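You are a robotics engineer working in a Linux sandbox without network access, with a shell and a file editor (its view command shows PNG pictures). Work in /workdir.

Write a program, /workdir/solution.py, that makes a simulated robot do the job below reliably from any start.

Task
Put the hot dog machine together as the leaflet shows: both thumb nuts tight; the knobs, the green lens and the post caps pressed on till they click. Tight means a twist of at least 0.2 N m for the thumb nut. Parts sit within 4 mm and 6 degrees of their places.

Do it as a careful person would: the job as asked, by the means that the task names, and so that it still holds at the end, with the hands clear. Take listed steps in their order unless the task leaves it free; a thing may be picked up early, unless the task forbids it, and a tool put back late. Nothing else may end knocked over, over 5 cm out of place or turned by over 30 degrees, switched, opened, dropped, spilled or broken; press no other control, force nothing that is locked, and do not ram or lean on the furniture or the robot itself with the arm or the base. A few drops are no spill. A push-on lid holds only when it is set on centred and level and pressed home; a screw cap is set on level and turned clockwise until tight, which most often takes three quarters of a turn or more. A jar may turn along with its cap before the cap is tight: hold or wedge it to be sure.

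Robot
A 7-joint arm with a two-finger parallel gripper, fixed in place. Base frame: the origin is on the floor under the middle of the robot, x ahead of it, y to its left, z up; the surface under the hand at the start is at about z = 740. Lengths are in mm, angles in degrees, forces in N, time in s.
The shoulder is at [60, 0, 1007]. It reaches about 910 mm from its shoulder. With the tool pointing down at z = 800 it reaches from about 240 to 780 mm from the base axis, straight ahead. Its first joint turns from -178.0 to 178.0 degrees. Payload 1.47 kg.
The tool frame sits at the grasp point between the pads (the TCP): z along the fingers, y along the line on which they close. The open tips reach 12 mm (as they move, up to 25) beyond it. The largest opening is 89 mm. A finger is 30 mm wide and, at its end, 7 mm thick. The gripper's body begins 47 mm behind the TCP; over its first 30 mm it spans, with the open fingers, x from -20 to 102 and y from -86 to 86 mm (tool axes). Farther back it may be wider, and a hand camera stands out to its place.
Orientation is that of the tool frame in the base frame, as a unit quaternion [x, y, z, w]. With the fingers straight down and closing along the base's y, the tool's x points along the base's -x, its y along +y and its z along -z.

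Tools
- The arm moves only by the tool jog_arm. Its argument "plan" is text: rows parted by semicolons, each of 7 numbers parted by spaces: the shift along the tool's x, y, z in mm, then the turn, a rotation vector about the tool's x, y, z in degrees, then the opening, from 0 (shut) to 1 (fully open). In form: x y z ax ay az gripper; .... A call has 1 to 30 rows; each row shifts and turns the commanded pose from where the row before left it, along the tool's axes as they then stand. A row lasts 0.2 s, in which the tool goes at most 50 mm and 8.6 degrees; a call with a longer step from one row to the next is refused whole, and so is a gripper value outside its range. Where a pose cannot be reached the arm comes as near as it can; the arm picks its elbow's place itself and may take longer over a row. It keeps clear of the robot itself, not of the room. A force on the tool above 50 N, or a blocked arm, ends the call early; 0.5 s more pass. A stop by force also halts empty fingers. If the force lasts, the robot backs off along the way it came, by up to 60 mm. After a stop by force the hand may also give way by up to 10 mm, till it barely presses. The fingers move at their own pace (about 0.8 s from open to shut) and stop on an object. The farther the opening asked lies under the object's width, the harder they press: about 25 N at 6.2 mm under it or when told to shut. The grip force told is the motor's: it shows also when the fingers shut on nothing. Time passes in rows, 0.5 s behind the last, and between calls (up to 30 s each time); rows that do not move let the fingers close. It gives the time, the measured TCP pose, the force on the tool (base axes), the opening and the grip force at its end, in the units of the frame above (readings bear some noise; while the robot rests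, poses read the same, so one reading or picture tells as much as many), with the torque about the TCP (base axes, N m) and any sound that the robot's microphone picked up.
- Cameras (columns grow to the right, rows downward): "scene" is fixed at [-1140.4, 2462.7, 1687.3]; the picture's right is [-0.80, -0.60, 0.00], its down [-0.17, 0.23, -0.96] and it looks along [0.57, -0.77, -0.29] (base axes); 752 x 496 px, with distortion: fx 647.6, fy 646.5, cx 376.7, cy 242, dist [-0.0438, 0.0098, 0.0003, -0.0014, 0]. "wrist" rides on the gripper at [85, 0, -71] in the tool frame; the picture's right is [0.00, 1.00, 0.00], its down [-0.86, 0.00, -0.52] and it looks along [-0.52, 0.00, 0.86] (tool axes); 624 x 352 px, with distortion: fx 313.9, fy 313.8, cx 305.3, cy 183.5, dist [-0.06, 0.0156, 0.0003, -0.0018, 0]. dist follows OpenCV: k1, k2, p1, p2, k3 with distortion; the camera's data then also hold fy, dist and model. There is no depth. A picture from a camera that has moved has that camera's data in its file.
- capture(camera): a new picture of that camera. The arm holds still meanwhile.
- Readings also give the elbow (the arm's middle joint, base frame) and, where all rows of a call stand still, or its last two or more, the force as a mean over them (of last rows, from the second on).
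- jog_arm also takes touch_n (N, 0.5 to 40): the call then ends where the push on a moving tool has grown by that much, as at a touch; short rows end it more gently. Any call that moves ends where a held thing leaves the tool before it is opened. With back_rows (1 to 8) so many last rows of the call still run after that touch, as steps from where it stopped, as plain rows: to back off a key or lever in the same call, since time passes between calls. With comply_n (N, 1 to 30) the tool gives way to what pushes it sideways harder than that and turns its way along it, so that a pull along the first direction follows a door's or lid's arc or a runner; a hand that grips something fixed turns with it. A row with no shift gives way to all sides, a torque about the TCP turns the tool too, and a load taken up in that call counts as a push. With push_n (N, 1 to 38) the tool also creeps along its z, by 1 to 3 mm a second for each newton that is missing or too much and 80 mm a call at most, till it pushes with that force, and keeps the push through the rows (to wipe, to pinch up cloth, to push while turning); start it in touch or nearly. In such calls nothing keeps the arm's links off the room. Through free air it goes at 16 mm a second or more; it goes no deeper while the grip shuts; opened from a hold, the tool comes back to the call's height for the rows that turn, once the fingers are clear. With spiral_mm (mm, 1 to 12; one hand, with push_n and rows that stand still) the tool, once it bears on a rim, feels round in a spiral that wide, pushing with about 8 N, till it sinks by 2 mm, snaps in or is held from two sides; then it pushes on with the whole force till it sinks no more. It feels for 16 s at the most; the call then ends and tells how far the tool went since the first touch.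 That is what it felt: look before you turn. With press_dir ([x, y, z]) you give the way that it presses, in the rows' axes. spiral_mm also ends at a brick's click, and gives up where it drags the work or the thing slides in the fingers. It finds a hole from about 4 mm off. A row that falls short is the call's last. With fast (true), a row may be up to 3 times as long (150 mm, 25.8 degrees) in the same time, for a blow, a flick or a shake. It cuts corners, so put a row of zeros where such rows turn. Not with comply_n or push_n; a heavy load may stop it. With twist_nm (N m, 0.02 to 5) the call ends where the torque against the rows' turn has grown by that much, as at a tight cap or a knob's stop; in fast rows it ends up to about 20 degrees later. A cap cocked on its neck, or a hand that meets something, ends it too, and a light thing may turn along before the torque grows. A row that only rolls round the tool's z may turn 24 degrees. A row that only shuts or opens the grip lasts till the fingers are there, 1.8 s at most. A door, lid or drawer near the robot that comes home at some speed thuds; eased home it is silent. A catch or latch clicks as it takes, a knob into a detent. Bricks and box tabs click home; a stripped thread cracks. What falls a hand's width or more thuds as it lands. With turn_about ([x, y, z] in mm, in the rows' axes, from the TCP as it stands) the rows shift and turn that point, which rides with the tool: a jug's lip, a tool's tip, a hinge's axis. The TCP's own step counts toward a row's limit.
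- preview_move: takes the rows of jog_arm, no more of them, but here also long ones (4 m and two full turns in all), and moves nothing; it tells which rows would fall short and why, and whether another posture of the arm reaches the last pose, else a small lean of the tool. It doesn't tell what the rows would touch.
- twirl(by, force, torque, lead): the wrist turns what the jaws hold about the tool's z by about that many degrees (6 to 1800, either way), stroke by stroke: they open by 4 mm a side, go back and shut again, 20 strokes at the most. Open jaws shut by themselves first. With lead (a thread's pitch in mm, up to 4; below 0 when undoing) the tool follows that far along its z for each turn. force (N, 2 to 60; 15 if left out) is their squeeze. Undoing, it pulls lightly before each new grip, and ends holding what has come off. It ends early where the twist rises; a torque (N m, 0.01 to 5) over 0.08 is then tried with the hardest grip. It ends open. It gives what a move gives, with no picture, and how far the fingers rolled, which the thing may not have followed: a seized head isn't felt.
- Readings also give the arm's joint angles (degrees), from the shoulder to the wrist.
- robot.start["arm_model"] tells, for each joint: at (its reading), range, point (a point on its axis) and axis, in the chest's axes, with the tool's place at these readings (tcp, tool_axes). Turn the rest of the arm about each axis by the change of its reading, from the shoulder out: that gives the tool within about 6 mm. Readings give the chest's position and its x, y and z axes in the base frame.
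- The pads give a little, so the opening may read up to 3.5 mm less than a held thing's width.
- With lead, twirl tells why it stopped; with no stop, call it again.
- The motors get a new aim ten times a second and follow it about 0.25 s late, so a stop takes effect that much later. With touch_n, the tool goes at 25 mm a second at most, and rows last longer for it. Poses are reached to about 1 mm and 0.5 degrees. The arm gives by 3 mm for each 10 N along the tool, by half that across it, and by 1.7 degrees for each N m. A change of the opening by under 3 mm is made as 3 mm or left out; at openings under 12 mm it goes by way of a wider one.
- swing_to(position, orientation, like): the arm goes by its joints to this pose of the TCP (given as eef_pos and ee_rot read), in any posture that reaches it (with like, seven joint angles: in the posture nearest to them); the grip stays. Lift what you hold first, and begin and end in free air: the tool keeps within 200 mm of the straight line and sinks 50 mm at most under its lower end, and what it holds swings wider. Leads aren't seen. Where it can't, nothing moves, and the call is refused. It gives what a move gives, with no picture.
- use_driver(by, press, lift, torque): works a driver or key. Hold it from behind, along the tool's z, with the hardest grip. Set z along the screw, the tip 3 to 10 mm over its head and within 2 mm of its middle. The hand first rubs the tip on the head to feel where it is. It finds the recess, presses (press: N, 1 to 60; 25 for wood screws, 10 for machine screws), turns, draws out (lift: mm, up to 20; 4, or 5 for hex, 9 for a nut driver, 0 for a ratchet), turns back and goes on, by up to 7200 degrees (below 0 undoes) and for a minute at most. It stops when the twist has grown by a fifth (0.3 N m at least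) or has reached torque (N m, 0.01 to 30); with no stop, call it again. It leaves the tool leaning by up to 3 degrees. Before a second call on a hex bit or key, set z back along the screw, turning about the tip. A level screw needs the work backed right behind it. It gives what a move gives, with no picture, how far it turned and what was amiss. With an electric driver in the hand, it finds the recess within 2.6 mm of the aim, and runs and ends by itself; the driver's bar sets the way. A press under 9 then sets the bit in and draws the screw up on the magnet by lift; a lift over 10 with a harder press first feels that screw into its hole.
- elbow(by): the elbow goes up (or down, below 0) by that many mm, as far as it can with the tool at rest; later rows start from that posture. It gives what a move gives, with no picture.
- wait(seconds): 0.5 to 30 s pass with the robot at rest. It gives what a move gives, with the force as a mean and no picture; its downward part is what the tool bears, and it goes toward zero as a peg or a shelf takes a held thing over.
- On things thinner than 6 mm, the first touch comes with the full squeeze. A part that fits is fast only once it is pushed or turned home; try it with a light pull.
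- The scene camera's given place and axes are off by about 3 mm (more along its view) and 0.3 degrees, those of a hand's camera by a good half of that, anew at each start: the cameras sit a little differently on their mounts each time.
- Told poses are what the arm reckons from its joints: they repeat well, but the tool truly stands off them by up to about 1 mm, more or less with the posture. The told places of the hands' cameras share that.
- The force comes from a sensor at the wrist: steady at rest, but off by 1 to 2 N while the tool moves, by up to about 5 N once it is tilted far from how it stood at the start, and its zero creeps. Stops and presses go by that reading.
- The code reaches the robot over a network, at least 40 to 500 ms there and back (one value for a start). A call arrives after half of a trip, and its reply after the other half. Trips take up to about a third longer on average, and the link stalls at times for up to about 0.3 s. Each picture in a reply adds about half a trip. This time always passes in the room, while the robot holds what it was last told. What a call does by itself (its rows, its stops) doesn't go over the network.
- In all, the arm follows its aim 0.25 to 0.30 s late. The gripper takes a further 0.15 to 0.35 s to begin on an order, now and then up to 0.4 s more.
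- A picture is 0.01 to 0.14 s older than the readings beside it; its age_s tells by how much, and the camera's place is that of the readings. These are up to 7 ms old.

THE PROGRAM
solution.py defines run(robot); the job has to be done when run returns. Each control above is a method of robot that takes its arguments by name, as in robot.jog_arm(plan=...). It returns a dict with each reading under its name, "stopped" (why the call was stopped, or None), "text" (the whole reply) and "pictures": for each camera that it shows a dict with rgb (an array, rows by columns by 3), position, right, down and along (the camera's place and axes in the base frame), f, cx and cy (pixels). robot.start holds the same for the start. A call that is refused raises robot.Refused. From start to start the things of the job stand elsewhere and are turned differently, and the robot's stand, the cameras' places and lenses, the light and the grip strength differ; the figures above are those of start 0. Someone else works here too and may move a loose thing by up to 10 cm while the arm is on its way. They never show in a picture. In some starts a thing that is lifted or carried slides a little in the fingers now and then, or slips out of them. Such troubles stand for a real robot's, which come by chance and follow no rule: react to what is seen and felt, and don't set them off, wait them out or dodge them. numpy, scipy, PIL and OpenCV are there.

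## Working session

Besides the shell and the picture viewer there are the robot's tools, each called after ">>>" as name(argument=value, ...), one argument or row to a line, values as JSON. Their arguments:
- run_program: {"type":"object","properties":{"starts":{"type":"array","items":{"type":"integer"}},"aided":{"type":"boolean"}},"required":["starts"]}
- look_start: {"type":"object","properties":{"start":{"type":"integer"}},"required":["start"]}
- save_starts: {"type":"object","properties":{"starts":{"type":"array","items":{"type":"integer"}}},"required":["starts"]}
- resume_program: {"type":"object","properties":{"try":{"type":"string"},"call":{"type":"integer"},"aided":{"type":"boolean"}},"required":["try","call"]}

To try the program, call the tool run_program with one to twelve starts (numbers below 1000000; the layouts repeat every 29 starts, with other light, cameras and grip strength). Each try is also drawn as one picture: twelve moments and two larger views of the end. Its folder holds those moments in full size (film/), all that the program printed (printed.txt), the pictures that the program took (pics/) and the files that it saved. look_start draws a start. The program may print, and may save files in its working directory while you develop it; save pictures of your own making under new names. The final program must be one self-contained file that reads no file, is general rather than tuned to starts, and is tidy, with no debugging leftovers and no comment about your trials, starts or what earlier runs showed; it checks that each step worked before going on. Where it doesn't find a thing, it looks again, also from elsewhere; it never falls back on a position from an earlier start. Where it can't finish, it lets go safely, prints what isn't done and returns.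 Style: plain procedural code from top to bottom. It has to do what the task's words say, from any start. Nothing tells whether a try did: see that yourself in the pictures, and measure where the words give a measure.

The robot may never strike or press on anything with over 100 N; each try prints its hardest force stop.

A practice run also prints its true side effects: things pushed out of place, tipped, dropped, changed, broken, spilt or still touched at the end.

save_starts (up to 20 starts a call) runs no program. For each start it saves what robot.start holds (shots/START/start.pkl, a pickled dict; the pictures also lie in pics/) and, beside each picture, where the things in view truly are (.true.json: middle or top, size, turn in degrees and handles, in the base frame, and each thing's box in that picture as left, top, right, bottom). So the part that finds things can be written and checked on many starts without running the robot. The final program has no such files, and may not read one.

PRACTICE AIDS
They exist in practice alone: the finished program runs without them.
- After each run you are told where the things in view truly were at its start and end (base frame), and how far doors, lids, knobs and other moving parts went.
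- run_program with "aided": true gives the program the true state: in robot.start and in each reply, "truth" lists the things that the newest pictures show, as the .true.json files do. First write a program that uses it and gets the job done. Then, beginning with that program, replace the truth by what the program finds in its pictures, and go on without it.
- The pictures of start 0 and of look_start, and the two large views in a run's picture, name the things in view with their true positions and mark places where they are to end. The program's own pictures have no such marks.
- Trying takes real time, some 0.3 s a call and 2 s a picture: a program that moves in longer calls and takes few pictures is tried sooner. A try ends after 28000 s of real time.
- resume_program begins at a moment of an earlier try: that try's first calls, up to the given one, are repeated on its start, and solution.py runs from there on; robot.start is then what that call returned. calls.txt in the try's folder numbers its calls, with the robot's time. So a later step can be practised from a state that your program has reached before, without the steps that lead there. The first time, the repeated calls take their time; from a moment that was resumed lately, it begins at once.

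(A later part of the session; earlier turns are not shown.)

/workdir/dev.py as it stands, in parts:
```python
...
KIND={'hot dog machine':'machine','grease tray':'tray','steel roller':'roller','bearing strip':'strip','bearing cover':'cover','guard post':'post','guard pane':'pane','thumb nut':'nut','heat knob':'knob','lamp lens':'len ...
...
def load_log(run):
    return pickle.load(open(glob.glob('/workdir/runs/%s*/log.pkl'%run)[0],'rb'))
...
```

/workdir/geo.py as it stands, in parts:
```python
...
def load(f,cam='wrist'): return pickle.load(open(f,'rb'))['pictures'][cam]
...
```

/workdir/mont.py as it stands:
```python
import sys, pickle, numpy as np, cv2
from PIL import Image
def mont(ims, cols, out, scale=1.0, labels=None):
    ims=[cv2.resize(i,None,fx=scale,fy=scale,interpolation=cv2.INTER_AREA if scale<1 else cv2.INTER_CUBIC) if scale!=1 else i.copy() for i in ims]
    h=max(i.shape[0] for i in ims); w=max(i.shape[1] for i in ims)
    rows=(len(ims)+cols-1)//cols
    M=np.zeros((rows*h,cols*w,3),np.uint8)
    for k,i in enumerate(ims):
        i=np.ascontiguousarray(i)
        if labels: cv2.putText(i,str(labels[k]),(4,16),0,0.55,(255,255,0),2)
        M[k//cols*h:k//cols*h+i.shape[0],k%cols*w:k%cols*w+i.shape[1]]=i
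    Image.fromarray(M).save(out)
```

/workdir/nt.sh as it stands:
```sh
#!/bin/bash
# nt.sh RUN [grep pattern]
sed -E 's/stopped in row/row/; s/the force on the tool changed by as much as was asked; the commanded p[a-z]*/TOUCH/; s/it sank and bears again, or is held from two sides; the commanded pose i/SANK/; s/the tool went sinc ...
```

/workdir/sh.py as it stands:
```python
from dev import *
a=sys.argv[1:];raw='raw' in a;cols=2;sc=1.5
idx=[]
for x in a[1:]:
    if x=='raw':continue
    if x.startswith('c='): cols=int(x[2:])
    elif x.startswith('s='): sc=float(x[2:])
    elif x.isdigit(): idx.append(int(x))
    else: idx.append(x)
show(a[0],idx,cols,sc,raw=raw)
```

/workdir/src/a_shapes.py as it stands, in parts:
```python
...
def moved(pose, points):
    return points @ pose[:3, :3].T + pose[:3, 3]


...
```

>>> run_program(
  starts=[0,1,3,4,23,24],
  aided=true,
)

```text
start 0: the program ran to its end; ended at 2297 s after 799 calls; force stops 0; side effects: none; picture: runs/016_start0/film.png
truly, at the start (base frame, mm): hot dog machine middle [375.0, 118.0, 800.0], turned -90.0 degrees; grease tray middle [410.0, -187.0, 753.0], turned -177.0 degrees; steel roller middle [368.0, 511.0, 764.0], turned -1.0 degrees; steel roller middle [367.0, 469.0, 764.0], turned -1.0 degrees; steel roller middle [365.0, 425.0, 764.0], turned -1.0 degrees; steel roller middle [364.0, 379.0, 764.0], turned -1.0 degrees; steel roller middle [363.0, 335.0, 764.0], turned -1.0 degrees; bearing strip middle [413.0, 700.0, 754.0], turned 80.0 degrees; bearing cover middle [404.0, -323.0, 751.0], turned -86.0 degrees; guard post middle [583.0, 334.0, 823.0], turned 96.0 degrees; bearing strip middle [349.0, 600.0, 754.0], turned 88.0 degrees; bearing cover middle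 [380.0, -388.0, 751.0], turned -90.0 degrees; guard post middle [624.0, -38.0, 823.0], turned -84.0 degrees; guard pane middle [606.0, 148.0, 804.0], turned -84.0 degrees; thumb nut middle [558.0, -469.0, 747.0], turned 118.0 degrees; heat knob middle [671.0, -139.0, 750.0], turned 147.0 degrees
truly, at the end (base frame, mm): hot dog machine middle [375.0, 118.0, 800.0], turned -90.0 degrees; grease tray middle [409.0, 116.0, 803.0], turned -90.0 degrees; steel roller middle [444.0, 116.0, 835.0], turned 90.0 degrees; steel roller middle [408.0, 117.0, 835.0], turned 90.0 degrees; steel roller middle [371.0, 116.0, 835.0], turned 90.0 degrees; steel roller middle [335.0, 116.0, 835.0], turned 90.0 degrees; steel roller middle [479.0, 116.0, 835.0], turned 90.0 degrees; bearing cover middle [408.0, 261.0, 836.0], turned 90.0 degrees; guard post middle [294.0, -30.0, 870.0], turned -90.0 degrees; bearing strip middle [407.0, 253.0, 829.0], turned 90.0 degrees; bearing cover middle [408.0, -27.0, 836.0], turned -90.0 degrees; guard post middle [295.0, 266.0, 870.0], turned 90.0 degrees; guard pane middle [295.0, 117.0, 877.0], turned -90.0 degrees; thumb nut middle [408.0, 269.0, 855.0], turned -180.0 degrees; heat knob middle [269.0, 58.0, 807.0], turned 162.0 degrees; thumb nut middle [407.0, -33.0, 855.0], turned 127.0 degrees
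Trying again: the fingers met something beside the tray
Trying again: the tray did not go in
Trying again: the tray did not go in
Trying again: the fingers met something beside the roller
Trying again: the fingers met something beside the roller
Trying again: the fingers met something beside the roller
Trying again: the fingers met something beside the roller
Trying again: the fingers met something beside the knob
Trying again: the arm was stopped on its way
Trying again: the cap is not where it was
Trying again: the cap is not where it was
Trying again: the cap is not where it was
Trying again: the cap is not where it was
Trying again: the cap is not where it was
Trying again: the cap is not where it was
Not done: cap
done 19 calls 796 pics 182 cpu 149

start 1: the program ran to its end; ended at 1256 s after 439 calls; force stops 0; side effects: none; picture: runs/016_start1/film.png
truly, at the start (base frame, mm): hot dog machine middle [408.0, -46.0, 800.0], turned 94.0 degrees; grease tray middle [399.0, -339.0, 753.0], turned 1.0 degrees; steel roller middle [397.0, 368.0, 764.0], turned 1.0 degrees; steel roller middle [397.0, 326.0, 764.0], turned 1.0 degrees; steel roller middle [398.0, 282.0, 764.0], turned 1.0 degrees; steel roller middle [398.0, 236.0, 764.0], turned 1.0 degrees; steel roller middle [399.0, 192.0, 764.0], turned 1.0 degrees; bearing strip middle [350.0, 424.0, 754.0], turned -89.0 degrees; bearing cover middle [416.0, -474.0, 751.0], turned -88.0 degrees; guard post middle [591.0, 142.0, 823.0], turned 91.0 degrees; bearing strip middle [434.0, 519.0, 754.0], turned 132.0 degrees; bearing cover middle [376.0, -535.0, 751.0], turned -90.0 degrees; guard post middle [595.0, -232.0, 823.0], turned -89.0 degrees; guard pane middle [595.0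, -45.0, 804.0], turned -89.0 degrees; thumb nut middle [556.0, -447.0, 747.0], turned 153.0 degrees; heat knob middle [695.0, -106.0, 750.0], turned 62.0 degrees
truly, at the end (base frame, mm): hot dog machine middle [408.0, -46.0, 800.0], turned 94.0 degrees; grease tray middle [377.0, -48.0, 803.0], turned -86.0 degrees; steel roller middle [304.0, -54.0, 835.0], turned -86.0 degrees; steel roller middle [340.0, -51.0, 835.0], turned -86.0 degrees; steel roller middle [377.0, -49.0, 835.0], turned -86.0 degrees; steel roller middle [413.0, -46.0, 835.0], turned -86.0 degrees; steel roller middle [448.0, -42.0, 835.0], turned -86.0 degrees; bearing strip middle [366.0, 86.0, 829.0], turned -86.0 degrees; bearing cover middle [364.0, 95.0, 836.0], turned 95.0 degrees; guard post middle [591.0, 142.0, 823.0], turned 91.0 degrees; bearing cover middle [387.0, -192.0, 836.0], turned -86.0 degrees; guard post middle [595.0, -232.0, 823.0], turned -89.0 degrees; guard pane middle [595.0, -45.0, 804.0], turned -89.0 degrees; thumb nut middle [388.0, -199.0, 855.0], turned 142.0 degrees; heat knob middle [695.0, -106.0, 750.0], turned 62.0 degrees; post cap middle [402.0, -605.0, 748.0], turned -165.0 degrees
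Trying again: the cover is not where it was
Trying again: the nut did not get tight
Trying again: the nut did not go in
Trying again: the nut did not go in
Trying again: the nut did not go in
Trying again: the nut did not go in
Trying again: the nut did not go in
Not done: nut
done 10 calls 438 pics 105 cpu 88

start 3: the program ran to its end; ended at 1142 s after 428 calls; force stops 0; side effects: none; picture: runs/016_start3/film.png
truly, at the start (base frame, mm): hot dog machine middle [399.0, 1.0, 800.0], turned -89.0 degrees; grease tray middle [408.0, -282.0, 753.0], turned -1.0 degrees; steel roller middle [403.0, 416.0, 764.0], turned 1.0 degrees; steel roller middle [403.0, 374.0, 764.0], turned 1.0 degrees; steel roller middle [403.0, 330.0, 764.0], turned 1.0 degrees; steel roller middle [404.0, 284.0, 764.0], turned 1.0 degrees; steel roller middle [404.0, 240.0, 764.0], turned 1.0 degrees; bearing strip middle [354.0, 496.0, 754.0], turned 88.0 degrees; bearing cover middle [374.0, -408.0, 751.0], turned -93.0 degrees; guard post middle [572.0, 148.0, 823.0], turned 93.0 degrees; bearing strip middle [353.0, 568.0, 754.0], turned 113.0 degrees; bearing cover middle [373.0, -486.0, 751.0], turned -92.0 degrees; guard post middle [591.0, -226.0, 823.0], turned -87.0 degrees; guard pane middle [584.0, -39.0, 804.0], turned -87.0 degrees; thumb nut middle [796.0, -248.0, 747.0], turned 29.0 degrees; heat knob middle [555.0, -420.0, 750.0], turned -3.0 degrees
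truly, at the end (base frame, mm): hot dog machine middle [399.0, 1.0, 800.0], turned -89.0 degrees; grease tray middle [433.0, 3.0, 803.0], turned -90.0 degrees; steel roller middle [503.0, 2.0, 835.0], turned -89.0 degrees; steel roller middle [467.0, 2.0, 835.0], turned -89.0 degrees; steel roller middle [358.0, 1.0, 835.0], turned -89.0 degrees; steel roller middle [431.0, 1.0, 835.0], turned -89.0 degrees; steel roller middle [394.0, 2.0, 835.0], turned -89.0 degrees; bearing cover middle [433.0, -142.0, 836.0], turned -89.0 degrees; guard post middle [572.0, 148.0, 823.0], turned 93.0 degrees; bearing strip middle [432.0, -134.0, 829.0], turned 90.0 degrees; bearing cover middle [431.0, 145.0, 836.0], turned 90.0 degrees; guard post middle [591.0, -226.0, 823.0], turned -87.0 degrees; guard pane middle [584.0, -39.0, 804.0], turned -87.0 degrees; heat knob middle [555.0, -420.0, 750.0], turned -3.0 degrees; roller rest middle [403.0, 329.0, 751.0], turned 0.0 degrees
Trying again: the arm was stopped on its way
Trying again: the lens did not click
find lens 0 of 1
find lens 0 of 1
Not done: lens
done 12 calls 426 pics 108 cpu 86

start 4: the program ran to its end; ended at 288 s after 127 calls; force stops 0; side effects: none; picture: runs/016_start4/film.png
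truly, at the start (base frame, mm): hot dog machine middle [424.0, 8.0, 800.0], turned -94.0 degrees; grease tray middle [381.0, -274.0, 753.0], turned 4.0 degrees; steel roller middle [472.0, 410.0, 764.0], turned -1.0 degrees; steel roller middle [472.0, 368.0, 764.0], turned -1.0 degrees; steel roller middle [471.0, 324.0, 764.0], turned -1.0 degrees; steel roller middle [470.0, 278.0, 764.0], turned -1.0 degrees; steel roller middle [470.0, 234.0, 764.0], turned -1.0 degrees; bearing strip middle [398.0, 484.0, 754.0], turned -97.0 degrees; bearing cover middle [397.0, -408.0, 751.0], turned -96.0 degrees; guard post middle [626.0, 179.0, 823.0], turned 88.0 degrees; bearing strip middle [475.0, 558.0, 754.0], turned 99.0 degrees; bearing cover middle [350.0, -502.0, 751.0], turned -79.0 degrees; guard post middle [612.0, -194.0, 823.0], turned -92.0 degrees; guard pane middle [621.0, -8.0, 804.0], turned -92.0 degrees; thumb nut middle [394.0, -577.0, 747.0], turned -49.0 degrees; heat knob middle [572.0, -469.0, 750.0], turned 162.0 degrees
truly, at the end (base frame, mm): hot dog machine middle [424.0, 8.0, 800.0], turned -94.0 degrees; grease tray middle [456.0, 6.0, 803.0], turned 86.0 degrees; steel roller middle [472.0, 410.0, 764.0], turned -1.0 degrees; steel roller middle [472.0, 366.0, 764.0], turned -1.0 degrees; steel roller middle [471.0, 324.0, 764.0], turned -1.0 degrees; steel roller middle [470.0, 278.0, 764.0], turned -1.0 degrees; steel roller middle [470.0, 234.0, 764.0], turned -1.0 degrees; bearing strip middle [467.0, 140.0, 829.0], turned -94.0 degrees; bearing cover middle [397.0, -408.0, 751.0], turned -96.0 degrees; guard post middle [626.0, 179.0, 823.0], turned 88.0 degrees; bearing strip middle [582.0, 382.0, 770.0], turned 82.0 degrees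; bearing cover middle [350.0, -502.0, 751.0], turned -79.0 degrees; guard post middle [612.0, -194.0, 823.0], turned -92.0 degrees; guard pane middle [621.0, -8.0, 804.0], turned -92.0 degrees; lamp lens middle [747.0, 142.0, 747.0], turned -112.0 degrees; roller rest middle [471.0, 323.0, 751.0], turned -1.0 degrees
Trying again: the arm was stopped on its way
find strip 0 of 1
Not done: strip
done 2 calls 127 pics 40 cpu 77

start 23: the program ran to its end; ended at 419 s after 226 calls; force stops 0; side effects: none; picture: runs/016_start23/film.png
truly, at the start (base frame, mm): hot dog machine middle [375.0, 194.0, 800.0], turned -92.0 degrees; grease tray middle [355.0, -80.0, 753.0], turned 0.0 degrees; steel roller middle [386.0, 612.0, 764.0], turned -1.0 degrees; steel roller middle [385.0, 570.0, 764.0], turned -1.0 degrees; steel roller middle [465.0, 524.0, 763.0], turned -2.0 degrees; steel roller middle [383.0, 480.0, 764.0], turned -1.0 degrees; steel roller middle [382.0, 436.0, 764.0], turned -1.0 degrees; bearing strip middle [383.0, 693.0, 754.0], turned -92.0 degrees; bearing cover middle [706.0, -224.0, 751.0], turned -121.0 degrees; guard post middle [585.0, 330.0, 823.0], turned 85.0 degrees; bearing strip middle [310.0, 766.0, 754.0], turned 117.0 degrees; bearing cover middle [341.0, -353.0, 751.0], turned 64.0 degrees; guard post middle [554.0, -43.0, 823.0], turned -95.0 degrees; guard pane middle [572.0, 144.0, 804.0], turned -95.0 degrees; thumb nut middle [551.0, -214.0, 747.0], turned -68.0 degrees; heat knob middle [679.0, 5.0, 750.0], turned -68.0 degrees
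truly, at the end (base frame, mm): hot dog machine middle [375.0, 194.0, 800.0], turned -92.0 degrees; grease tray middle [407.0, 194.0, 803.0], turned 88.0 degrees; steel roller middle [444.0, 193.0, 835.0], turned 88.0 degrees; steel roller middle [407.0, 194.0, 835.0], turned 88.0 degrees; steel roller middle [466.0, 524.0, 763.0], turned -2.0 degrees; steel roller middle [371.0, 196.0, 835.0], turned 88.0 degrees; steel roller middle [335.0, 197.0, 835.0], turned 88.0 degrees; bearing strip middle [413.0, 328.0, 829.0], turned -92.0 degrees; bearing cover middle [706.0, -224.0, 751.0], turned -121.0 degrees; guard post middle [585.0, 330.0, 823.0], turned 85.0 degrees; bearing strip middle [401.0, 57.0, 829.0], turned 88.0 degrees; bearing cover middle [341.0, -353.0, 751.0], turned 64.0 degrees; guard post middle [554.0, -43.0, 823.0], turned -95.0 degrees; guard pane middle [572.0, 144.0, 804.0], turned -95.0 degrees; thumb nut middle [551.0, -214.0, 747.0], turned -68.0 degrees; heat knob middle [679.0, 5.0, 750.0], turned -68.0 degrees
Not done: roller
done 7 calls 226 pics 59 cpu 76

start 24: the program ran to its end; ended at 694 s after 365 calls; force stops 0; side effects: none; picture: runs/016_start24/film.png
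truly, at the start (base frame, mm): hot dog machine middle [368.0, 196.0, 800.0], turned -95.0 degrees; grease tray middle [340.0, -87.0, 753.0], turned -4.0 degrees; steel roller middle [344.0, 604.0, 764.0], turned 3.0 degrees; steel roller middle [346.0, 562.0, 764.0], turned 3.0 degrees; steel roller middle [348.0, 518.0, 764.0], turned 3.0 degrees; steel roller middle [350.0, 472.0, 764.0], turned 3.0 degrees; steel roller middle [353.0, 428.0, 764.0], turned 3.0 degrees; bearing strip middle [395.0, 765.0, 754.0], turned -94.0 degrees; bearing cover middle [330.0, -213.0, 751.0], turned -90.0 degrees; guard post middle [592.0, 407.0, 823.0], turned 86.0 degrees; bearing strip middle [461.0, 696.0, 754.0], turned -72.0 degrees; bearing cover middle [271.0, -380.0, 751.0], turned -23.0 degrees; guard post middle [564.0, 35.0, 823.0], turned -94.0 degrees; guard pane middle [580.0, 221.0, 804.0], turned -94.0 degrees; thumb nut middle [510.0, -127.0, 747.0], turned -156.0 degrees; heat knob middle [399.0, -407.0, 750.0], turned 11.0 degrees
truly, at the end (base frame, mm): hot dog machine middle [368.0, 196.0, 800.0], turned -95.0 degrees; grease tray middle [400.0, 191.0, 803.0], turned 84.0 degrees; steel roller middle [364.0, 196.0, 835.0], turned 84.0 degrees; steel roller middle [394.0, 193.0, 842.0], turned 87.0 degrees; steel roller middle [328.0, 199.0, 835.0], turned 84.0 degrees; steel roller middle [435.0, 188.0, 835.0], turned 84.0 degrees; steel roller middle [472.0, 185.0, 835.0], turned 84.0 degrees; bearing strip middle [387.0, 58.0, 829.0], turned -96.0 degrees; bearing cover middle [358.0, -233.0, 751.0], turned -86.0 degrees; guard post middle [591.0, 404.0, 823.0], turned 86.0 degrees; bearing strip middle [413.0, 327.0, 829.0], turned -96.0 degrees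; bearing cover middle [243.0, -371.0, 751.0], turned -14.0 degrees; guard post middle [565.0, 22.0, 823.0], turned -94.0 degrees; guard pane middle [581.0, 217.0, 804.0], turned -94.0 degrees; thumb nut middle [510.0, -127.0, 747.0], turned -156.0 degrees; heat knob middle [399.0, -407.0, 750.0], turned 11.0 degrees
Trying again: the roller is not where it was
Trying again: the cover is not where it was
Trying again: the cover did not go in
Trying again: the fingers missed the cover
Trying again: the cover did not go in
Trying again: the fingers missed the cover
Trying again: the cover did not go in
Trying again: the cover is not where it was
Not done: cover
done 8 calls 363 pics 88 cpu 93
```

```bash
cd /workdir && ./nt.sh 016_start0 "MISHAP|==|feel_down|push_down|find |screw|snap|REFUS|left|REACH" 170 | tail -n +10
```

```text
 44 111 REFUSED swing_to it found no way there; nothing moved [ 20.7 -60.5 -33.2 171.3 -35.7 54.4 18.2] [323. -33. 901.]
 47 116 == tray at [ 411. -188. 740.] cost 23.1 open 28 roll 31 71 lean 0 0 fit_part
 54 137 !! MISHAP the fingers met something beside the tray tool [ 411. -188. 790.] open 28.4
 61 150 find tray 1/1 [([358, -176, 740], 3)]
 61 150 == tray at [ 358. -176. 740.] cost 23.2 open 28 roll 34 71 lean 0 0 fit_part
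 76 180 feel_down True [-0. -0.1 11.9 0. 0.3 -0.2]
 77 197 push_down None [ 1.5 1.7 11. 0.3 0.3 -0.6]
 77 197 !! MISHAP the tray did not go in tool [407. 116. 834.] open 12.0
 81 206 feel_down True [-291.2 48.9 -38.7 0.1 0.7 -86.2]
 83 210 == tray at [ 358. -176. 740.] cost 23.2 open 28 roll 34 71 lean 0 0 fit_part
 98 236 feel_down True [ 0.3 0.2 6. 0.2 -0.3 -0. ]
 99 253 push_down None [5.7 0.1 5.4 0.5 0.2 0.5]
 99 253 !! MISHAP the tray did not go in tool [409. 120. 830.] open 12.0
103 263 feel_down True [-293.7 51. -44.5 0.5 0.5 -86.7]
105 266 == tray at [ 358. -176. 740.] cost 23.2 open 28 roll 34 71 lean 0 0 fit_part
120 294 feel_down True [ 0.1 0. 0.2 0. -0.1 0.1]
126 303 == strip at [350. 600. 740.] cost 23.9 open 28 roll -64 -34 lean 0 0 fit_part
140 332 feel_down True [ 0.5 0.2 0.3 -0.2 0. 0.2]
145 339 == strip at [413. 699. 740.] cost 33.0 open 31 roll 20 3 lean 18 18 do_step
159 372 feel_down True [-0.9 0.4 2.1 0.2 0.2 0.1]
161 376 == strip at [ 408. -173. 740.] cost 24.0 open 28 roll -87 3 lean 0 0 fit_part
176 404 feel_down True [ 0.4 0.4 -0.1 0.1 -0.3 -0.2]
181 412 == roller at [364. 335. 764.] cost 25.5 open 34 roll -49 67 lean 0 0 fit_part
188 426 !! MISHAP the fingers met something beside the roller tool [364. 336. 788.] open 33.6
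189 428 == roller at [365. 379. 764.] cost 24.8 open 34 roll -53 67 lean 0 0 fit_part
204 455 feel_down True [-0. 0.1 0.5 -0.2 0.1 -0. ]
210 464 == roller at [366. 425. 764.] cost 27.7 open 34 roll -56 69 lean 0 0 fit_part
225 492 feel_down True [ 0.5 -0.1 0.6 0.1 0.1 -0. ]
231 501 == roller at [367. 468. 764.] cost 28.5 open 31 roll -58 71 lean 0 0 fit_part
246 530 feel_down True [ 0.3 0.3 0.5 0.1 0. -0.2]
251 537 == roller at [368. 511. 764.] cost 25.3 open 40 roll -60 73 lean 0 0 fit_part
266 568 feel_down True [ 0.4 0.5 0.4 0.2 -0.1 -0.1]
293 607 find roller 1/1 [([364, 331, 764], 179)]
293 607 == roller at [364. 331. 764.] cost 26.5 open 40 roll -49 74 lean 0 0 fit_part
299 637 !! MISHAP the fingers met something beside the roller tool [365. 332. 792.] open 39.6
307 653 find roller 1/1 [([367, 332, 764], 179)]
307 653 == roller at [364. 332. 764.] cost 26.5 open 40 roll -49 74 lean 0 0 fit_part
314 674 !! MISHAP the fingers met something beside the roller tool [364. 332. 791.] open 40.4
322 690 find roller 1/1 [([364, 331, 762], 179)]
322 690 == roller at [364. 331. 764.] cost 26.5 open 40 roll -49 74 lean 0 0 fit_part
329 711 !! MISHAP the fingers met something beside the roller tool [365. 333. 791.] open 40.0
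337 727 find roller 1/1 [([364, 331, 759], 179)]
337 727 == roller at [364. 331. 759.] cost 28.4 open 40 roll -53 74 lean 10 0 fit_part
352 763 feel_down True [ 0.1 0.6 1.5 0.1 -0.2 -0. ]
358 772 == cover at [ 405. -330. 740.] cost 28.7 open 58 roll -133 -37 lean 0 0 fit_part
375 812 feel_down True [-0.5 -0.2 2.5 -0. -0.1 0. ]
381 821 == cover at [ 381. -396. 740.] cost 26.3 open 58 roll 50 4 lean 0 0 fit_part
396 855 feel_down True [ 1. -0.2 2.2 0.2 -0.1 0.2]
402 864 == nut at [ 559. -470. 740.] cost 23.3 open 42 roll -2 7 lean 0 0 fit_part
418 898 feel_down True [ 1.4 1.3 7.3 0.2 -0. -0.2]
431 1293 screw_tight None [-0.3 0.9 0.3 0. -0.4 25.2]
437 1301 == nut at [ 356. -451. 740.] cost 23.3 open 42 roll -3 5 lean 0 0 fit_part
453 1333 feel_down True [ 0.1 0.2 5.9 -0.2 0.2 0. ]
464 1660 screw_tight None [ -0.8 0.1 -0.7 0. -0.1 -77.5]
469 1666 == lens at [468. 574. 740.] cost 24.2 open 32 roll 5 1 lean 0 0 fit_part
484 1698 feel_down True [ 0.1 0.4 9.7 0.1 0.2 -0. ]
485 1705 push_down None [ 1.9 0.7 4.5 1.3 -0.4 -0. ]
490 1714 feel_down True tip z above top 1.9
491 1714 . {'push_n': 30} {'heard': 'snap'} F [-8.8, -7.7, 30.2] M [-0.24, 0.54, 0.06] open 0.0
491 1716 push_down None tip z above top 0.5
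495 1721 == knob at [ 748. -131. 740.] cost 22.9 open 50 roll -4 5 lean 0 0 fit_part
510 1753 feel_down True [-1. 0.2 10.5 -0. 0.2 -0. ]
511 1756 push_down None [-1.2 0.9 1. 0.1 -0.4 0.1]
516 1765 feel_down True tip z above top 1.8
517 1765 . {'push_n': 30} {'heard': 'snap'} F [-7.9, -6.8, 29.1] M [-0.45, 0.6, 0.03] open 0.0
517 1767 push_down None tip z above top 0.4
519 1770 REFUSED swing_to it found no way there; nothing moved [ 24.3 -36.9 16.8 163.6 14. 48.7 -15.6] [277. 183. 896.]
521 1773 == knob at [ 672. -140. 740.] cost 23.0 open 50 roll 13 -0 lean 0 0 fit_part
527 1788 !! MISHAP the fingers met something beside the knob tool [ 672. -140. 762.] open 50.0
533 1799 find knob 1/1 [([671, -140, 740], 0)]
533 1799 == knob at [ 671. -140. 740.] cost 23.0 open 50 roll 13 -0 lean 0 0 fit_part
547 1824 feel_down True [-0. 0.3 11.1 0.3 -0.3 0.2]
548 1827 push_down None [ 0. 0.6 1.5 0.5 -0.3 0.1]
553 1836 feel_down True tip z above top 1.2
554 1836 . {'push_n': 30} {'heard': 'snap'} F [-14.1, -4.6, 32.0] M [-0.15, 0.7, -0.01] open 0.0
554 1838 push_down None tip z above top -0.5
558 1843 == post at [624. -38. 748.] cost 24.5 open 34 roll 100 -138 lean 0 0 fit_part
574 1875 feel_down True [-0.4 -0.5 1.9 -0.2 0.1 0.2]
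580 1883 == post at [584. 333. 748.] cost 24.1 open 34 roll -117 97 lean 0 0 fit_part
596 1912 feel_down True [ 0.1 -0.2 21.9 0.1 -0. -0.2]
597 1920 push_down None [-3.7 0.7 2.3 1.2 0.3 -0.6]
610 1940 == pane at [605. 148. 748.] cost 23.4 open 20 roll 81 63 lean 0 0 fit_part
625 1970 feel_down True [ 1.1 4.1 124.4 0.1 -0.1 -0. ]
641 1994 feel_down True [ 0.5 -0. -0.2 0.2 0. -0. ]
651 2010 == cap at [ 582. -319. 740.] cost 24.4 open 42 roll 1 -3 lean 0 0 fit_part
668 2048 feel_down True [ 1.8 0.1 4.9 -0. 0. -0.2]
673 2057 feel_down True tip z above top 3.9
674 2057 . {'push_n': 30} {'heard': 'snap'} F [-0.5, -2.0, 30.9] M [-0.24, 0.44, 0.03] open 0.0
674 2059 push_down None tip z above top 2.4
680 2070 REFUSED swing_to it found no way there; nothing moved [ 14.9 -52.2 -15.9 149.5 -12.5 81.7 22. ] [ 295. -31. 1005.]
682 2072 == cap at [712. 56. 740.] cost 24.4 open 42 roll -5 -8 lean 0 0 fit_part
694 2090 . row 16: the held thing left the tool; the commanded pose is now the measured on {'heard': 'thud, thud, thud'} F [1.3, 0.0, -0.3] M [0.04, 0.21, 0.04] open 0.0
694 2094 !! MISHAP the arm was stopped on its way tool [457. -21. 989.] open 0.0
703 2110 find cap 1/1 [([518, 72, 740], 0)]
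707 2119 == cap at [518. 72. 740.] cost 40.2 open 42 roll -7 -5 lean 22 22 fit_part
715 2133 !! MISHAP the cap is not where it was tool [526. 71. 771.] open 42.0
722 2146 find cap 1/1 [([516, 72, 740], 0)]
722 2146 == cap at [516. 72. 740.] cost 45.2 open 42 roll -7 -0 lean 32 32 do_step
726 2160 !! MISHAP the cap is not where it was tool [529. 72. 831.] open 88.8
733 2172 find cap 1/1 [([518, 70, 740], 0)]
737 2182 == cap at [518. 70. 740.] cost 39.6 open 42 roll -7 -5 lean 22 22 fit_part
745 2195 !! MISHAP the cap is not where it was tool [527. 67. 770.] open 41.6
752 2208 find cap 1/1 [([518, 70, 740], 0)]
756 2216 == cap at [518. 70. 740.] cost 39.7 open 42 roll -7 26 lean 22 22 fit_part
764 2230 !! MISHAP the cap is not where it was tool [527. 68. 770.] open 42.0
771 2244 find cap 1/1 [([518, 70, 740], 0)]
775 2252 == cap at [518. 70. 740.] cost 40.1 open 42 roll -7 16 lean 22 22 fit_part
783 2265 !! MISHAP the cap is not where it was tool [526. 68. 771.] open 42.0
790 2279 find cap 1/1 [([516, 72, 740], 0)]
790 2279 == cap at [516. 72. 740.] cost 44.3 open 42 roll -7 -0 lean 32 32 do_step
794 2292 !! MISHAP the cap is not where it was tool [530. 72. 830.] open 88.8
```

```bash
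cd /workdir && for s in 3 4; do echo START $s; ./nt.sh 016_start$s "MISHAP|==|feel_down|push_down|screw|snap|REFUS|left|REACH|thud" 170 | tail -n 16; done; echo START 1;  ./nt.sh 016_start1 "MISHAP|==|feel_down|push_down|screw|snap|REFUS|left|REACH|thud|twirl|follow" 170 | tail -n 62 | head -n 42
```

```text
START 3
318 722 screw_tight None [-1.3 0.9 -1.1 0.1 -0.1 -4.6]
324 728 == nut at [ 799. -247. 740.] cost 31.7 open 42 roll 4 5 lean 18 18 do_step
337 750 feel_down True [ 0.7 0.1 0.2 -0.1 -0.1 0.2]
339 752 == nut at [ 461. -283. 740.] cost 23.3 open 42 roll 4 7 lean 0 0 fit_part
354 770 feel_down True [-0.1 -0.4 11.6 -0.1 -0. 0.1]
355 778 push_down None [ 0. -1. 4.9 0.5 -0.6 0.6]
364 1054 screw_tight None [ -1.5 -1.2 -2.1 -0.1 -0.1 -30. ]
369 1060 == lens at [544. 569. 740.] cost 28.3 open 32 roll -5 -35 lean 8 8 fit_part
385 1088 feel_down True [ 0.9 0.1 7.8 -0. 0.2 0.2]
386 1092 push_down None [ 4.4 -0.9 2.2 -0.5 -0.6 0.1]
391 1099 feel_down False tip z above top -1.2
392 1101 push_down None tip z above top -2.2
395 1104 feel_down True tip z above top -4.7
396 1106 push_down None tip z above top -5.0
397 1108 !! MISHAP the lens did not click tool [298. -1. 851.] open 0.0
400 1114 REFUSED swing_to it found no way there; nothing moved [ 17.2 -86.5 -23.5 157.3 -28.7 83.2 7.7] [ 270. -91. 1061.]
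START 4
 50 125 == tray at [ 381. -273. 740.] cost 23.3 open 28 roll 44 85 lean 0 0 fit_part
 65 162 feel_down True [ 0.2 0.4 -1.7 -0. -0.1 0. ]
 71 171 == strip at [474. 559. 740.] cost 23.7 open 28 roll -44 -22 lean 0 0 fit_part
 82 191 . row 12: the held thing left the tool; the commanded pose is now the measured on {} F [-0.7, 0.0, 0.1] M [-0.02, -0.08, 0.0] open 0.0
 82 194 !! MISHAP the arm was stopped on its way tool [537. 331. 916.] open 0.0
 84 197 == strip at [397. 485. 740.] cost 23.9 open 28 roll -61 -22 lean 0 0 fit_part
 98 222 feel_down True [ 0.3 -1. 8.1 -0. 0.1 0.1]
 99 240 push_down None [-0.9 -1.1 0. 1.7 0.3 0.3]
START 1
211 418 feel_down True [0.6 0.4 9.8 0.3 0.2 0.2]
212 425 push_down None [ 0.7 -1.9 -0.6 1.2 -0.1 -0. ]
215 430 REFUSED swing_to it found no way there; nothing moved [ 5.1 -50.5 -13.1 149.9 -10.3 78.8 84. ] [ 303. -55. 1004.]
217 432 == cover at [ 417. -481. 740.] cost 28.1 open 58 roll 55 35 lean 0 0 fit_part
221 441 !! MISHAP the cover is not where it was tool [ 417. -474. 866.] open 88.7
222 443 == cover at [ 377. -542. 740.] cost 26.4 open 58 roll 59 35 lean 0 0 fit_part
235 462 fit follow_slide cover v61 [-0.3 0.2 -0.1 0. 0.2 0. ] q0.80
235 462 fit follow_slide cover v62 [-0.5 -0. -0.2 0. 0.2 0. ] q0.85
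237 469 feel_down True [ 0. -0.2 3. 0.2 -0. 0. ]
264 506 == cover at [ 357. -476. 740.] cost 27.0 open 58 roll -121 -13 lean 0 0 fit_part
279 544 fit follow_slide cover v75 [ 1. -0. -0.5 0. 0.2 -0. ] q0.92
279 544 fit follow_slide cover v76 [-1.1 0.2 -0.2 0. 0.2 -0. ] q0.69
281 551 feel_down True [ 0.2 0.1 3.5 0.1 -0.1 0.2]
286 557 == nut at [ 557. -448. 740.] cost 23.3 open 42 roll -3 6 lean 0 0 fit_part
299 581 fit follow_slide nut v80 [-1.3 0.8 -1.1 0. -0.3 0. ] q0.60
299 581 fit follow_slide nut v81 [-1.1 0.5 -1.1 -0. 0.2 -0. ] q0.56
301 584 feel_down True [-0.6 -0.9 5.7 -0.1 0.3 -0. ]
302 584 . twirl {'by': 720} {'fingers rolled': 720.0, 'strokes': 6} F [-0.2, 0.2, 0.0] M [-0.04, -0.03, 0.01] open 38.4
304 636 . twirl {'by': 720} {'fingers rolled': 720.0, 'strokes': 6} F [-0.5, 0.1, -0.2] M [-0.01, -0.08, 0.02] open 38.4
306 688 . twirl {'by': 720} {'fingers rolled': 720.0, 'strokes': 6} F [-0.2, 0.1, -0.1] M [-0.02, -0.03, 0.02] open 38.4
308 740 . twirl {'by': 720} {'fingers rolled': 720.0, 'strokes': 7} F [0.0, 0.3, 0.0] M [-0.05, 0.0, 0.02] open 38.1
310 806 . twirl {'by': 720} {'fingers rolled': 690.0, 'strokes': 8} F [-0.1, 0.4, 0.1] M [-0.07, 0.0, 0.02] open 38.8
312 867 . twirl {'by': 720} {'fingers rolled': 536.0, 'strokes': 7} F [-0.1, -0.1, -0.3] M [0.0, -0.02, 0.02] open 38.8
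314 936 . twirl {'by': 720} {'fingers rolled': 720.0, 'strokes': 7} F [-0.3, -0.1, -0.2] M [0.01, -0.04, 0.02] open 38.8
315 994 !! MISHAP the nut did not get tight tool [ 389. -199. 877.] open 38.8
316 996 == nut at [ 477. -598. 740.] cost 27.7 open 42 roll -5 -11 lean 10 10 do_step
328 1017 feel_down True [-0. -0.2 -0.4 -0.1 0.3 0.1]
330 1020 == nut at [ 350. -340. 740.] cost 23.3 open 42 roll 5 6 lean 0 0 fit_part
342 1036 fit follow_slide nut v87 [-0.7 0.8 -0.9 0. -0.2 0. ] q0.57
342 1036 fit follow_slide nut v88 [-1.1 0.6 -1.6 0. 0.2 -0. ] q0.61
344 1039 feel_down True [-0.1 -0.2 13.6 0.1 0.3 -0. ]
345 1056 push_down None [-2.7 0. 13. -0.2 -0.2 -0.6]
345 1056 !! MISHAP the nut did not go in tool [ 386. -197. 889.] open 25.2
349 1064 feel_down True [ 24.3 -141.8 -108.6 -0.2 0. -18.3]
351 1067 == nut at [ 350. -340. 740.] cost 23.3 open 42 roll 5 6 lean 0 0 fit_part
363 1081 fit follow_slide nut v91 [-1. 1. -1.3 -0. 0.2 0. ] q0.56
363 1081 fit follow_slide nut v92 [-1.2 0.6 -1.1 -0. 0.2 0. ] q0.68
365 1084 feel_down True [-1.4 2.4 13.4 -0.1 0.2 0.5]
366 1102 push_down None [-4.1 2.5 12.4 -0.4 0.1 -0.6]
366 1102 !! MISHAP the nut did not go in tool [ 385. -194. 890.] open 25.2
370 1109 feel_down True [ 25.7 -142.2 -109.1 -0.4 -0. -18.5]
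372 1112 == nut at [ 350. -340. 740.] cost 23.3 open 42 roll 5 6 lean 0 0 fit_part
```

```bash
cd /workdir && echo START 24;  ./nt.sh 016_start24 "MISHAP|==|feel_down|push_down|screw|snap|REFUS|left|REACH|thud|twirl|follow|seated|find " 170 | tail -n 72 | head -n 52
```

```text
START 24
 98 194 fit follow_slide strip v28 [-0.5 -1.2 0.2 0. 0.6 -0. ] q0.73
 98 194 fit follow_slide strip v29 [-0.8 -0.9 0.3 0. 0.3 0. ] q0.71
100 197 feel_down True [-0.2 0.6 -0.6 0.1 0. -0.2]
106 205 fit is_seated strip v30 [-0.8 0.2 -0.6 0. 0.2 -0.3] q0.93
106 205 == strip at [394. 767. 740.] cost 40.2 open 31 roll 22 14 lean 32 32 do_step
120 234 feel_down True [ 0.2 0.2 0.8 0.1 -0.1 -0.1]
122 237 == strip at [391. -91. 740.] cost 23.9 open 28 roll -75 -14 lean 0 0 fit_part
135 256 fit follow_slide strip v36 [-0.2 -0.6 0.1 0. 0.5 0. ] q0.82
135 256 fit follow_slide strip v37 [-1.3 -1.1 -0.2 0. 0.1 0. ] q0.63
137 260 feel_down True [ 1.1 0.1 -0. 0. -0. -0.2]
143 267 fit is_seated strip v38 [-0.7 -0.3 -0.3 0.1 0.2 -0.1] q0.92
143 267 == roller at [348. 519. 764.] cost 24.6 open 34 roll -58 48 lean 0 0 fit_part
156 288 fit follow_slide roller v41 [-0. -0.6 0.8 0. -0.6 0. ] q0.84
156 288 fit follow_slide roller v42 [-0. 1.2 -0.6 0. 0.1 -0. ] q0.62
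158 291 feel_down True [ 0.3 -0.2 0.2 0.1 0. 0.1]
163 298 fit is_seated roller v43 [-0.9 1.6 -7. 0. 2.7 0.1] q0.69
163 298 == roller at [344. 606. 764.] cost 27.8 open 34 roll -62 52 lean 0 0 fit_part
175 318 fit follow_slide roller v46 [ 0. -0.7 1.6 0. 1.2 0. ] q0.79
175 318 fit follow_slide roller v47 [-0. 0.7 -0.8 -0. 1.9 0. ] q0.77
177 322 feel_down True [ 0.7 -0.5 0.5 0.2 -0.1 -0.1]
182 329 fit is_seated roller v48 [-0.3 0.7 0.1 -0. -0.5 0.2] q0.46
182 329 == roller at [344. 567. 757.] cost 25.6 open 40 roll -59 55 lean 2 0 fit_part
195 349 fit follow_slide roller v51 [-0. 0.4 1.8 0. -1. -0. ] q0.53
195 349 fit follow_slide roller v52 [ 0. -0.1 1. 0. 1.1 0. ] q0.64
197 353 feel_down True [-0. -0.3 0.6 0. -0.3 0.1]
202 359 fit is_seated roller v53 [-0.5 0.8 -0.6 -0. -0.9 0.2] q0.74
202 359 == roller at [351. 473. 764.] cost 30.4 open 31 roll -58 58 lean 10 0 fit_part
215 379 fit follow_slide roller v56 [ 0. -0.4 0.5 -0. 0.2 -0. ] q0.90
215 379 fit follow_slide roller v57 [0. 0.8 0.1 0. 0.4 0. ] q0.96
217 382 feel_down True [-0.2 -0.2 6.5 0.2 0. 0.1]
218 388 push_down None [-0.1 -0.2 0.7 1.5 0. -0.1]
223 394 fit is_seated roller v58 [-0.7 0.7 -1.9 0. 1.4 0.1] q0.71
223 394 == roller at [353. 433. 764.] cost 25.9 open 40 roll -55 60 lean 0 0 fit_part
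231 406 !! MISHAP the roller is not where it was tool [354. 434. 783.] open 40.0
238 417 find roller 1/1 [([353, 428, 762], 2)]
238 417 == roller at [353. 428. 764.] cost 26.5 open 40 roll -54 60 lean 0 0 fit_part
251 443 fit follow_slide roller v65 [ 0. -0.7 1.2 0. 0.2 0. ] q0.90
251 443 fit follow_slide roller v66 [ 0. 1.2 0.2 -0. 0.3 -0. ] q0.83
253 447 feel_down True [ 0.4 -0.1 0.4 0. -0. -0. ]
258 453 fit is_seated roller v67 [-0.5 0.4 -3.5 0. 1.1 0.1] q0.67
258 453 == cover at [ 285. -388. 740.] cost 26.4 open 58 roll -58 -49 lean 0 0 fit_part
263 464 !! MISHAP the cover is not where it was tool [ 279. -385. 866.] open 89.0
264 466 == cover at [ 330. -220. 740.] cost 27.2 open 58 roll 38 131 lean 0 0 fit_part
276 487 fit follow_slide cover v71 [-0.8 -1.2 -0.4 -0. 0.1 0. ] q0.93
276 487 fit follow_slide cover v72 [ 0.5 1.4 -0.7 0. -0.2 -0. ] q0.75
278 491 feel_down True [-0.3 -0.9 14.8 -0.1 -0. 0. ]
279 508 push_down None [ 1.1 -0.1 14.3 1.5 1.4 0. ]
279 508 !! MISHAP the cover did not go in tool [413. 337. 876.] open 41.9
284 521 feel_down False [ 36.2 571.9 -82.9 -0.7 2.8 -174.3]
286 524 == cover at [ 330. -220. 740.] cost 27.2 open 58 roll 38 131 lean 0 0 fit_part
294 532 . row 2: the held thing left the tool; the commanded pose is now the measured one {} F [-2.0, 0.0, 14.7] M [0.13, 0.18, 0.04] open 6.7
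295 536 !! MISHAP the fingers missed the cover tool [ 319. -220. 791.] open 57.9
```

```bash
cd /workdir && ./nt.sh 016_start0 "tray" 150 | head -40; ./nt.sh 016_start3 "lens" 150 | tail -n 9; cat > tr.py <<'E'
from dev import *
L=load_log(sys.argv[1]);names=sys.argv[2].split(',');last={}
for i,l in enumerate(L):
    for t in l['truth'] or []:
        if any(n in t['name'] for n in names):
            key=(t['name'],tuple(t['centre']),t['yaw'],tuple(t.get('size',[])))
            if not any(k[0]==key[0] and np.abs(np.subtract(k[1],key[1])).max()<1.5 and abs(k[2]-key[2])<1.5 for k in last):
                last[key]=1;print(i,l['call'],l['tag'][:30],{k:v for k,v in t.items() if k not in('box',)})
E
python3 tr.py 016_start0 tray | cut -c1-200; python3 tr.py 016_start24 "guard" | cut -c1-200;  python3 tr.py 016_start3 lens | cut -c1-200
```

```text
 28 41 find tray 1/1 [([411, -188, 740], 3)]
 47 116 == tray at [ 411. -188. 740.] cost 23.1 open 28 roll 31 71 lean 0 0 fit_part
 51 131 fit refit tray v18 [ 0.4 -0.1 0. 0. 0. -0.1] q0.56
 54 137 !! MISHAP the fingers met something beside the tray tool [ 411. -188. 790.] open 28.4
 61 150 find tray 1/1 [([358, -176, 740], 3)]
 61 150 == tray at [ 358. -176. 740.] cost 23.2 open 28 roll 34 71 lean 0 0 fit_part
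 65 159 fit refit tray v21 [0.2 0.3 0. 0. 0. 0. ] q0.56
 69 165 fit refit tray v22 [-0.5 0.3 0. 0. 0. 0. ] q0.39
 74 174 fit follow_slide tray v23 [ 0. -0.5 0.2 -0. -0.1 0. ] q0.35
 74 174 fit follow_slide tray v24 [ 1.7 0.4 1.3 -0. 0.8 -0. ] q0.15
 77 197 !! MISHAP the tray did not go in tool [407. 116. 834.] open 12.0
 83 210 == tray at [ 358. -176. 740.] cost 23.2 open 28 roll 34 71 lean 0 0 fit_part
 87 215 fit refit tray v25 [-1.1 0.3 0. 0. -0. 0.5] q0.57
 91 221 fit refit tray v26 [-0.8 0.1 0. -0. 0. -0.3] q0.41
 96 230 fit follow_slide tray v27 [-0.8 -0.6 0.1 -0. 0.1 -0. ] q0.36
 96 230 fit follow_slide tray v28 [ 1.6 0.2 -0.3 0. -0.2 0. ] q0.15
 99 253 !! MISHAP the tray did not go in tool [409. 120. 830.] open 12.0
105 266 == tray at [ 358. -176. 740.] cost 23.2 open 28 roll 34 71 lean 0 0 fit_part
109 272 fit refit tray v29 [-3.8 -1.7 0. 0. 0. -0.2] q0.56
113 278 fit refit tray v30 [-0.8 0. 0. -0. 0. 0. ] q0.38
118 287 fit follow_slide tray v31 [-0.6 -0.7 0. -0. 0.1 0. ] q0.42
118 287 fit follow_slide tray v32 [-0.7 -0.9 -0. 0. 0. -0. ] q0.33
126 303 fit is_seated tray v33 [-1.2 -0.7 -1.1 0.5 0.8 0. ] q0.58
 28 34 find lens 1/1 [([544, 569, 740], 0)]
369 1060 == lens at [544. 569. 740.] cost 28.3 open 32 roll -5 -35 lean 8 8 fit_part
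374 1071 fit refit lens v93 [ 0.8 -1.6 0. 0. 0. 0. ] q0.66
378 1076 fit refit lens v94 [-0.4 0.3 0. 0. 0. 0. ] q0.54
383 1085 fit follow_slide lens v95 [ 1. -1.5 -1.9 -0. 0.4 0. ] q0.44
383 1085 fit follow_slide lens v96 [-0.9 0.5 -3. 0. 1.3 0. ] q0.35
397 1108 !! MISHAP the lens did not click tool [298. -1. 851.] open 0.0
403 1116 find lens 0/1 []
425 1140 find lens 0/1 []
0 4 look_round/find_machine  {'name': 'grease tray', 'centre': [410.0, -187.0, 753.0], 'size': [242.0, 162.0, 26.0], 'yaw': -177.0, 'tilt': 0, 'foot_top_z': [740.0, 766.0]}
19 58 look_from/look_for tray {'name': 'grease tray', 'centre': [358.0, -175.0, 753.0], 'size': [242.0, 162.0, 26.0], 'yaw': -177.0, 'tilt': 0, 'foot_top_z': [740.0, 766.0]}
24 74 follow_slide/fit_part tray {'name': 'grease tray', 'centre': [409.0, 115.0, 832.0], 'size': [242.0, 162.0, 26.0], 'yaw': -90.0, 'tilt': 0, 'foot_top_z': [819.0, 845.0]}
25 87 look_above/pick_up tray {'name': 'grease tray', 'centre': [356.0, -175.0, 753.0], 'size': [242.0, 162.0, 26.0], 'yaw': -176.0, 'tilt': 0, 'foot_top_z': [740.0, 766.0]}
28 96 follow_slide/fit_part tray {'name': 'grease tray', 'centre': [408.0, 116.0, 836.0], 'size': [242.0, 162.0, 26.0], 'yaw': -90.0, 'tilt': 0, 'foot_top_z': [823.0, 849.0]}
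29 109 look_above/pick_up tray {'name': 'grease tray', 'centre': [353.0, -177.0, 753.0], 'size': [242.0, 162.0, 26.0], 'yaw': -177.0, 'tilt': 0, 'foot_top_z': [740.0, 766.0]}
32 118 follow_slide/fit_part tray {'name': 'grease tray', 'centre': [408.0, 115.0, 843.0], 'size': [242.0, 162.0, 26.0], 'yaw': -90.0, 'tilt': 0, 'foot_top_z': [829.0, 856.0]}
33 126 look_above/is_seated tray {'name': 'grease tray', 'centre': [409.0, 116.0, 803.0], 'size': [242.0, 162.0, 26.0], 'yaw': -90.0, 'tilt': 0, 'foot_top_z': [790.0, 816.0]}
0 4 look_round/find_machine  {'name': 'guard post', 'centre': [592.0, 407.0, 823.0], 'size': [18.0, 18.0, 150.0], 'yaw': 86.0, 'tilt': 0, 'foot_top_z': [748.0, 898.0]}
0 4 look_round/find_machine  {'name': 'guard post', 'centre': [564.0, 35.0, 823.0], 'size': [18.0, 18.0, 150.0], 'yaw': -94.0, 'tilt': 0, 'foot_top_z': [748.0, 898.0]}
0 4 look_round/find_machine  {'name': 'guard pane', 'centre': [580.0, 221.0, 804.0], 'size': [296.0, 4.0, 112.0], 'yaw': -94.0, 'tilt': 3, 'foot_top_z': [748.0, 860.0]}
87 361 look_above/pick_up cover {'name': 'guard post', 'centre': [591.0, 404.0, 823.0], 'size': [18.0, 18.0, 150.0], 'yaw': 86.0, 'tilt': 0, 'foot_top_z': [748.0, 898.0]}
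87 361 look_above/pick_up cover {'name': 'guard post', 'centre': [565.0, 22.0, 823.0], 'size': [18.0, 18.0, 150.0], 'yaw': -94.0, 'tilt': 8, 'foot_top_z': [748.0, 899.0]}
87 361 look_above/pick_up cover {'name': 'guard pane', 'centre': [581.0, 217.0, 804.0], 'size': [296.0, 4.0, 112.0], 'yaw': -94.0, 'tilt': 3, 'foot_top_z': [748.0, 860.0]}
10 28 look_round/look_over_table  {'name': 'lamp lens', 'centre': [543.0, 568.0, 747.0], 'size': [16.0, 16.0, 15.0], 'yaw': -93.0, 'tilt': 0, 'foot_top_z': [740.0, 755.0]}
96 383 follow_slide/fit_part lens {'name': 'lamp lens', 'centre': [294.0, 1.0, 824.0], 'size': [16.0, 16.0, 15.0], 'yaw': -168.0, 'tilt': 0, 'foot_top_z': [817.0, 832.0]}
```

```bash
cd /workdir && cat > slides.py <<'E'
from dev import *
NAME={v:k for k,v in KIND.items()}
CEN={'tray':(0,0,13),'strip':(0,0,14),'roller':(0,0,0),'cover':(0,7,11.5),'nut':(0,0,7),'lens':(0,0,7.5),'knob':(0,0,10),'post':(0,0,75),'pane':(0,0,56),'cap':(0,0,8)}
for run in sys.argv[1:]:
  for d in sorted(glob.glob('/workdir/runs/%s*/log.pkl'%run)):
    L=pickle.load(open(d,'rb'));out=[];n=0
    for i,l in enumerate(L):
        if l['tag'].startswith('follow_slide'):
            k,p=[(k,p) for k,p,h,_ in l['things'] if h][0];c=moved(p,np.array(CEN[k],float))
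            T=[t for t in l['truth'] or [] if t['name']==NAME[k] and np.linalg.norm(t['centre']-c)<40]
            if T:
                t=min(T,key=lambda t:np.linalg.norm(t['centre']-c));e=(t['centre']-c)@l['tool'][:3,:3];n+=1
                if np.abs(e).max()>2 or t['tilt']>1 and k!='roller' or k=='roller' and t['foot_top_z'][1]-t['foot_top_z'][0]>31: out.append('v%d %s %s tilt %d h%d'%(i,k,e.round(1),t['tilt'],t['foot_top_z'][1]-t['foot_top_z'][0]))
    print(d.split('/')[-2],n,'carries;',' | '.join(out))
E
python3 slides.py 014 016
```

```text
014_start0 2 carries; v26 strip [-0.5  0.   3.9] tilt 3 h39
014_start1 6 carries; 
014_start23 1 carries; 
014_start24 0 carries; 
014_start3 4 carries; v21 tray [-2.5  1.1  0.3] tilt 0 h26 | v31 strip [-1.9 -0.8  2.3] tilt 3 h36 | v36 roller [-2.5  1.4  0.5] tilt 5 h27
014_start4 8 carries; v31 strip [ 0.6 -0.4  2.9] tilt 3 h36 | v46 roller [ 1.5 -0.8  2.6] tilt 1 h25 | v56 roller [1.6 0.3 1.4] tilt 20 h32
016_start0 20 carries; v24 tray [-1.4  0.  11.1] tilt 0 h26 | v28 tray [-0.8 -0.9  7.6] tilt 0 h26 | v89 roller [-0.5 -0.8 -3.6] tilt 15 h41
016_start1 16 carries; v56 roller [-2.3  0.2  0.1] tilt 6 h28 | v88 nut [-0.3  0.8 26.5] tilt 0 h14 | v92 nut [ 0.8  3.4 26.3] tilt 0 h14 | v96 nut [-0.5  1.3 26.8] tilt 0 h14 | v100 nut [ 0.6  2.9 26.3] tilt 0 h14 | v104 nut [-0.1  0.8 26.7] tilt 0 h14
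016_start23 7 carries; 
016_start24 11 carries; v52 roller [ 2.5  0.3 -7.1] tilt 7 h34 | v57 roller [-0.3  0.3  0.7] tilt 23 h32 | v86 cover [-0.5 -0.5 -0.3] tilt 2 h29
016_start3 13 carries; v43 strip [-2.6  0.   3.5] tilt 3 h38 | v48 roller [-2.2  0.3 -0.5] tilt 7 h27 | v58 roller [-2.9  1.1  0.2] tilt 6 h26
016_start4 2 carries; 
```

```bash
cd /workdir && python3 sh.py 016_start3 94 96 97 98 s=1.5 c=2 raw
```

```text
(no output)
```

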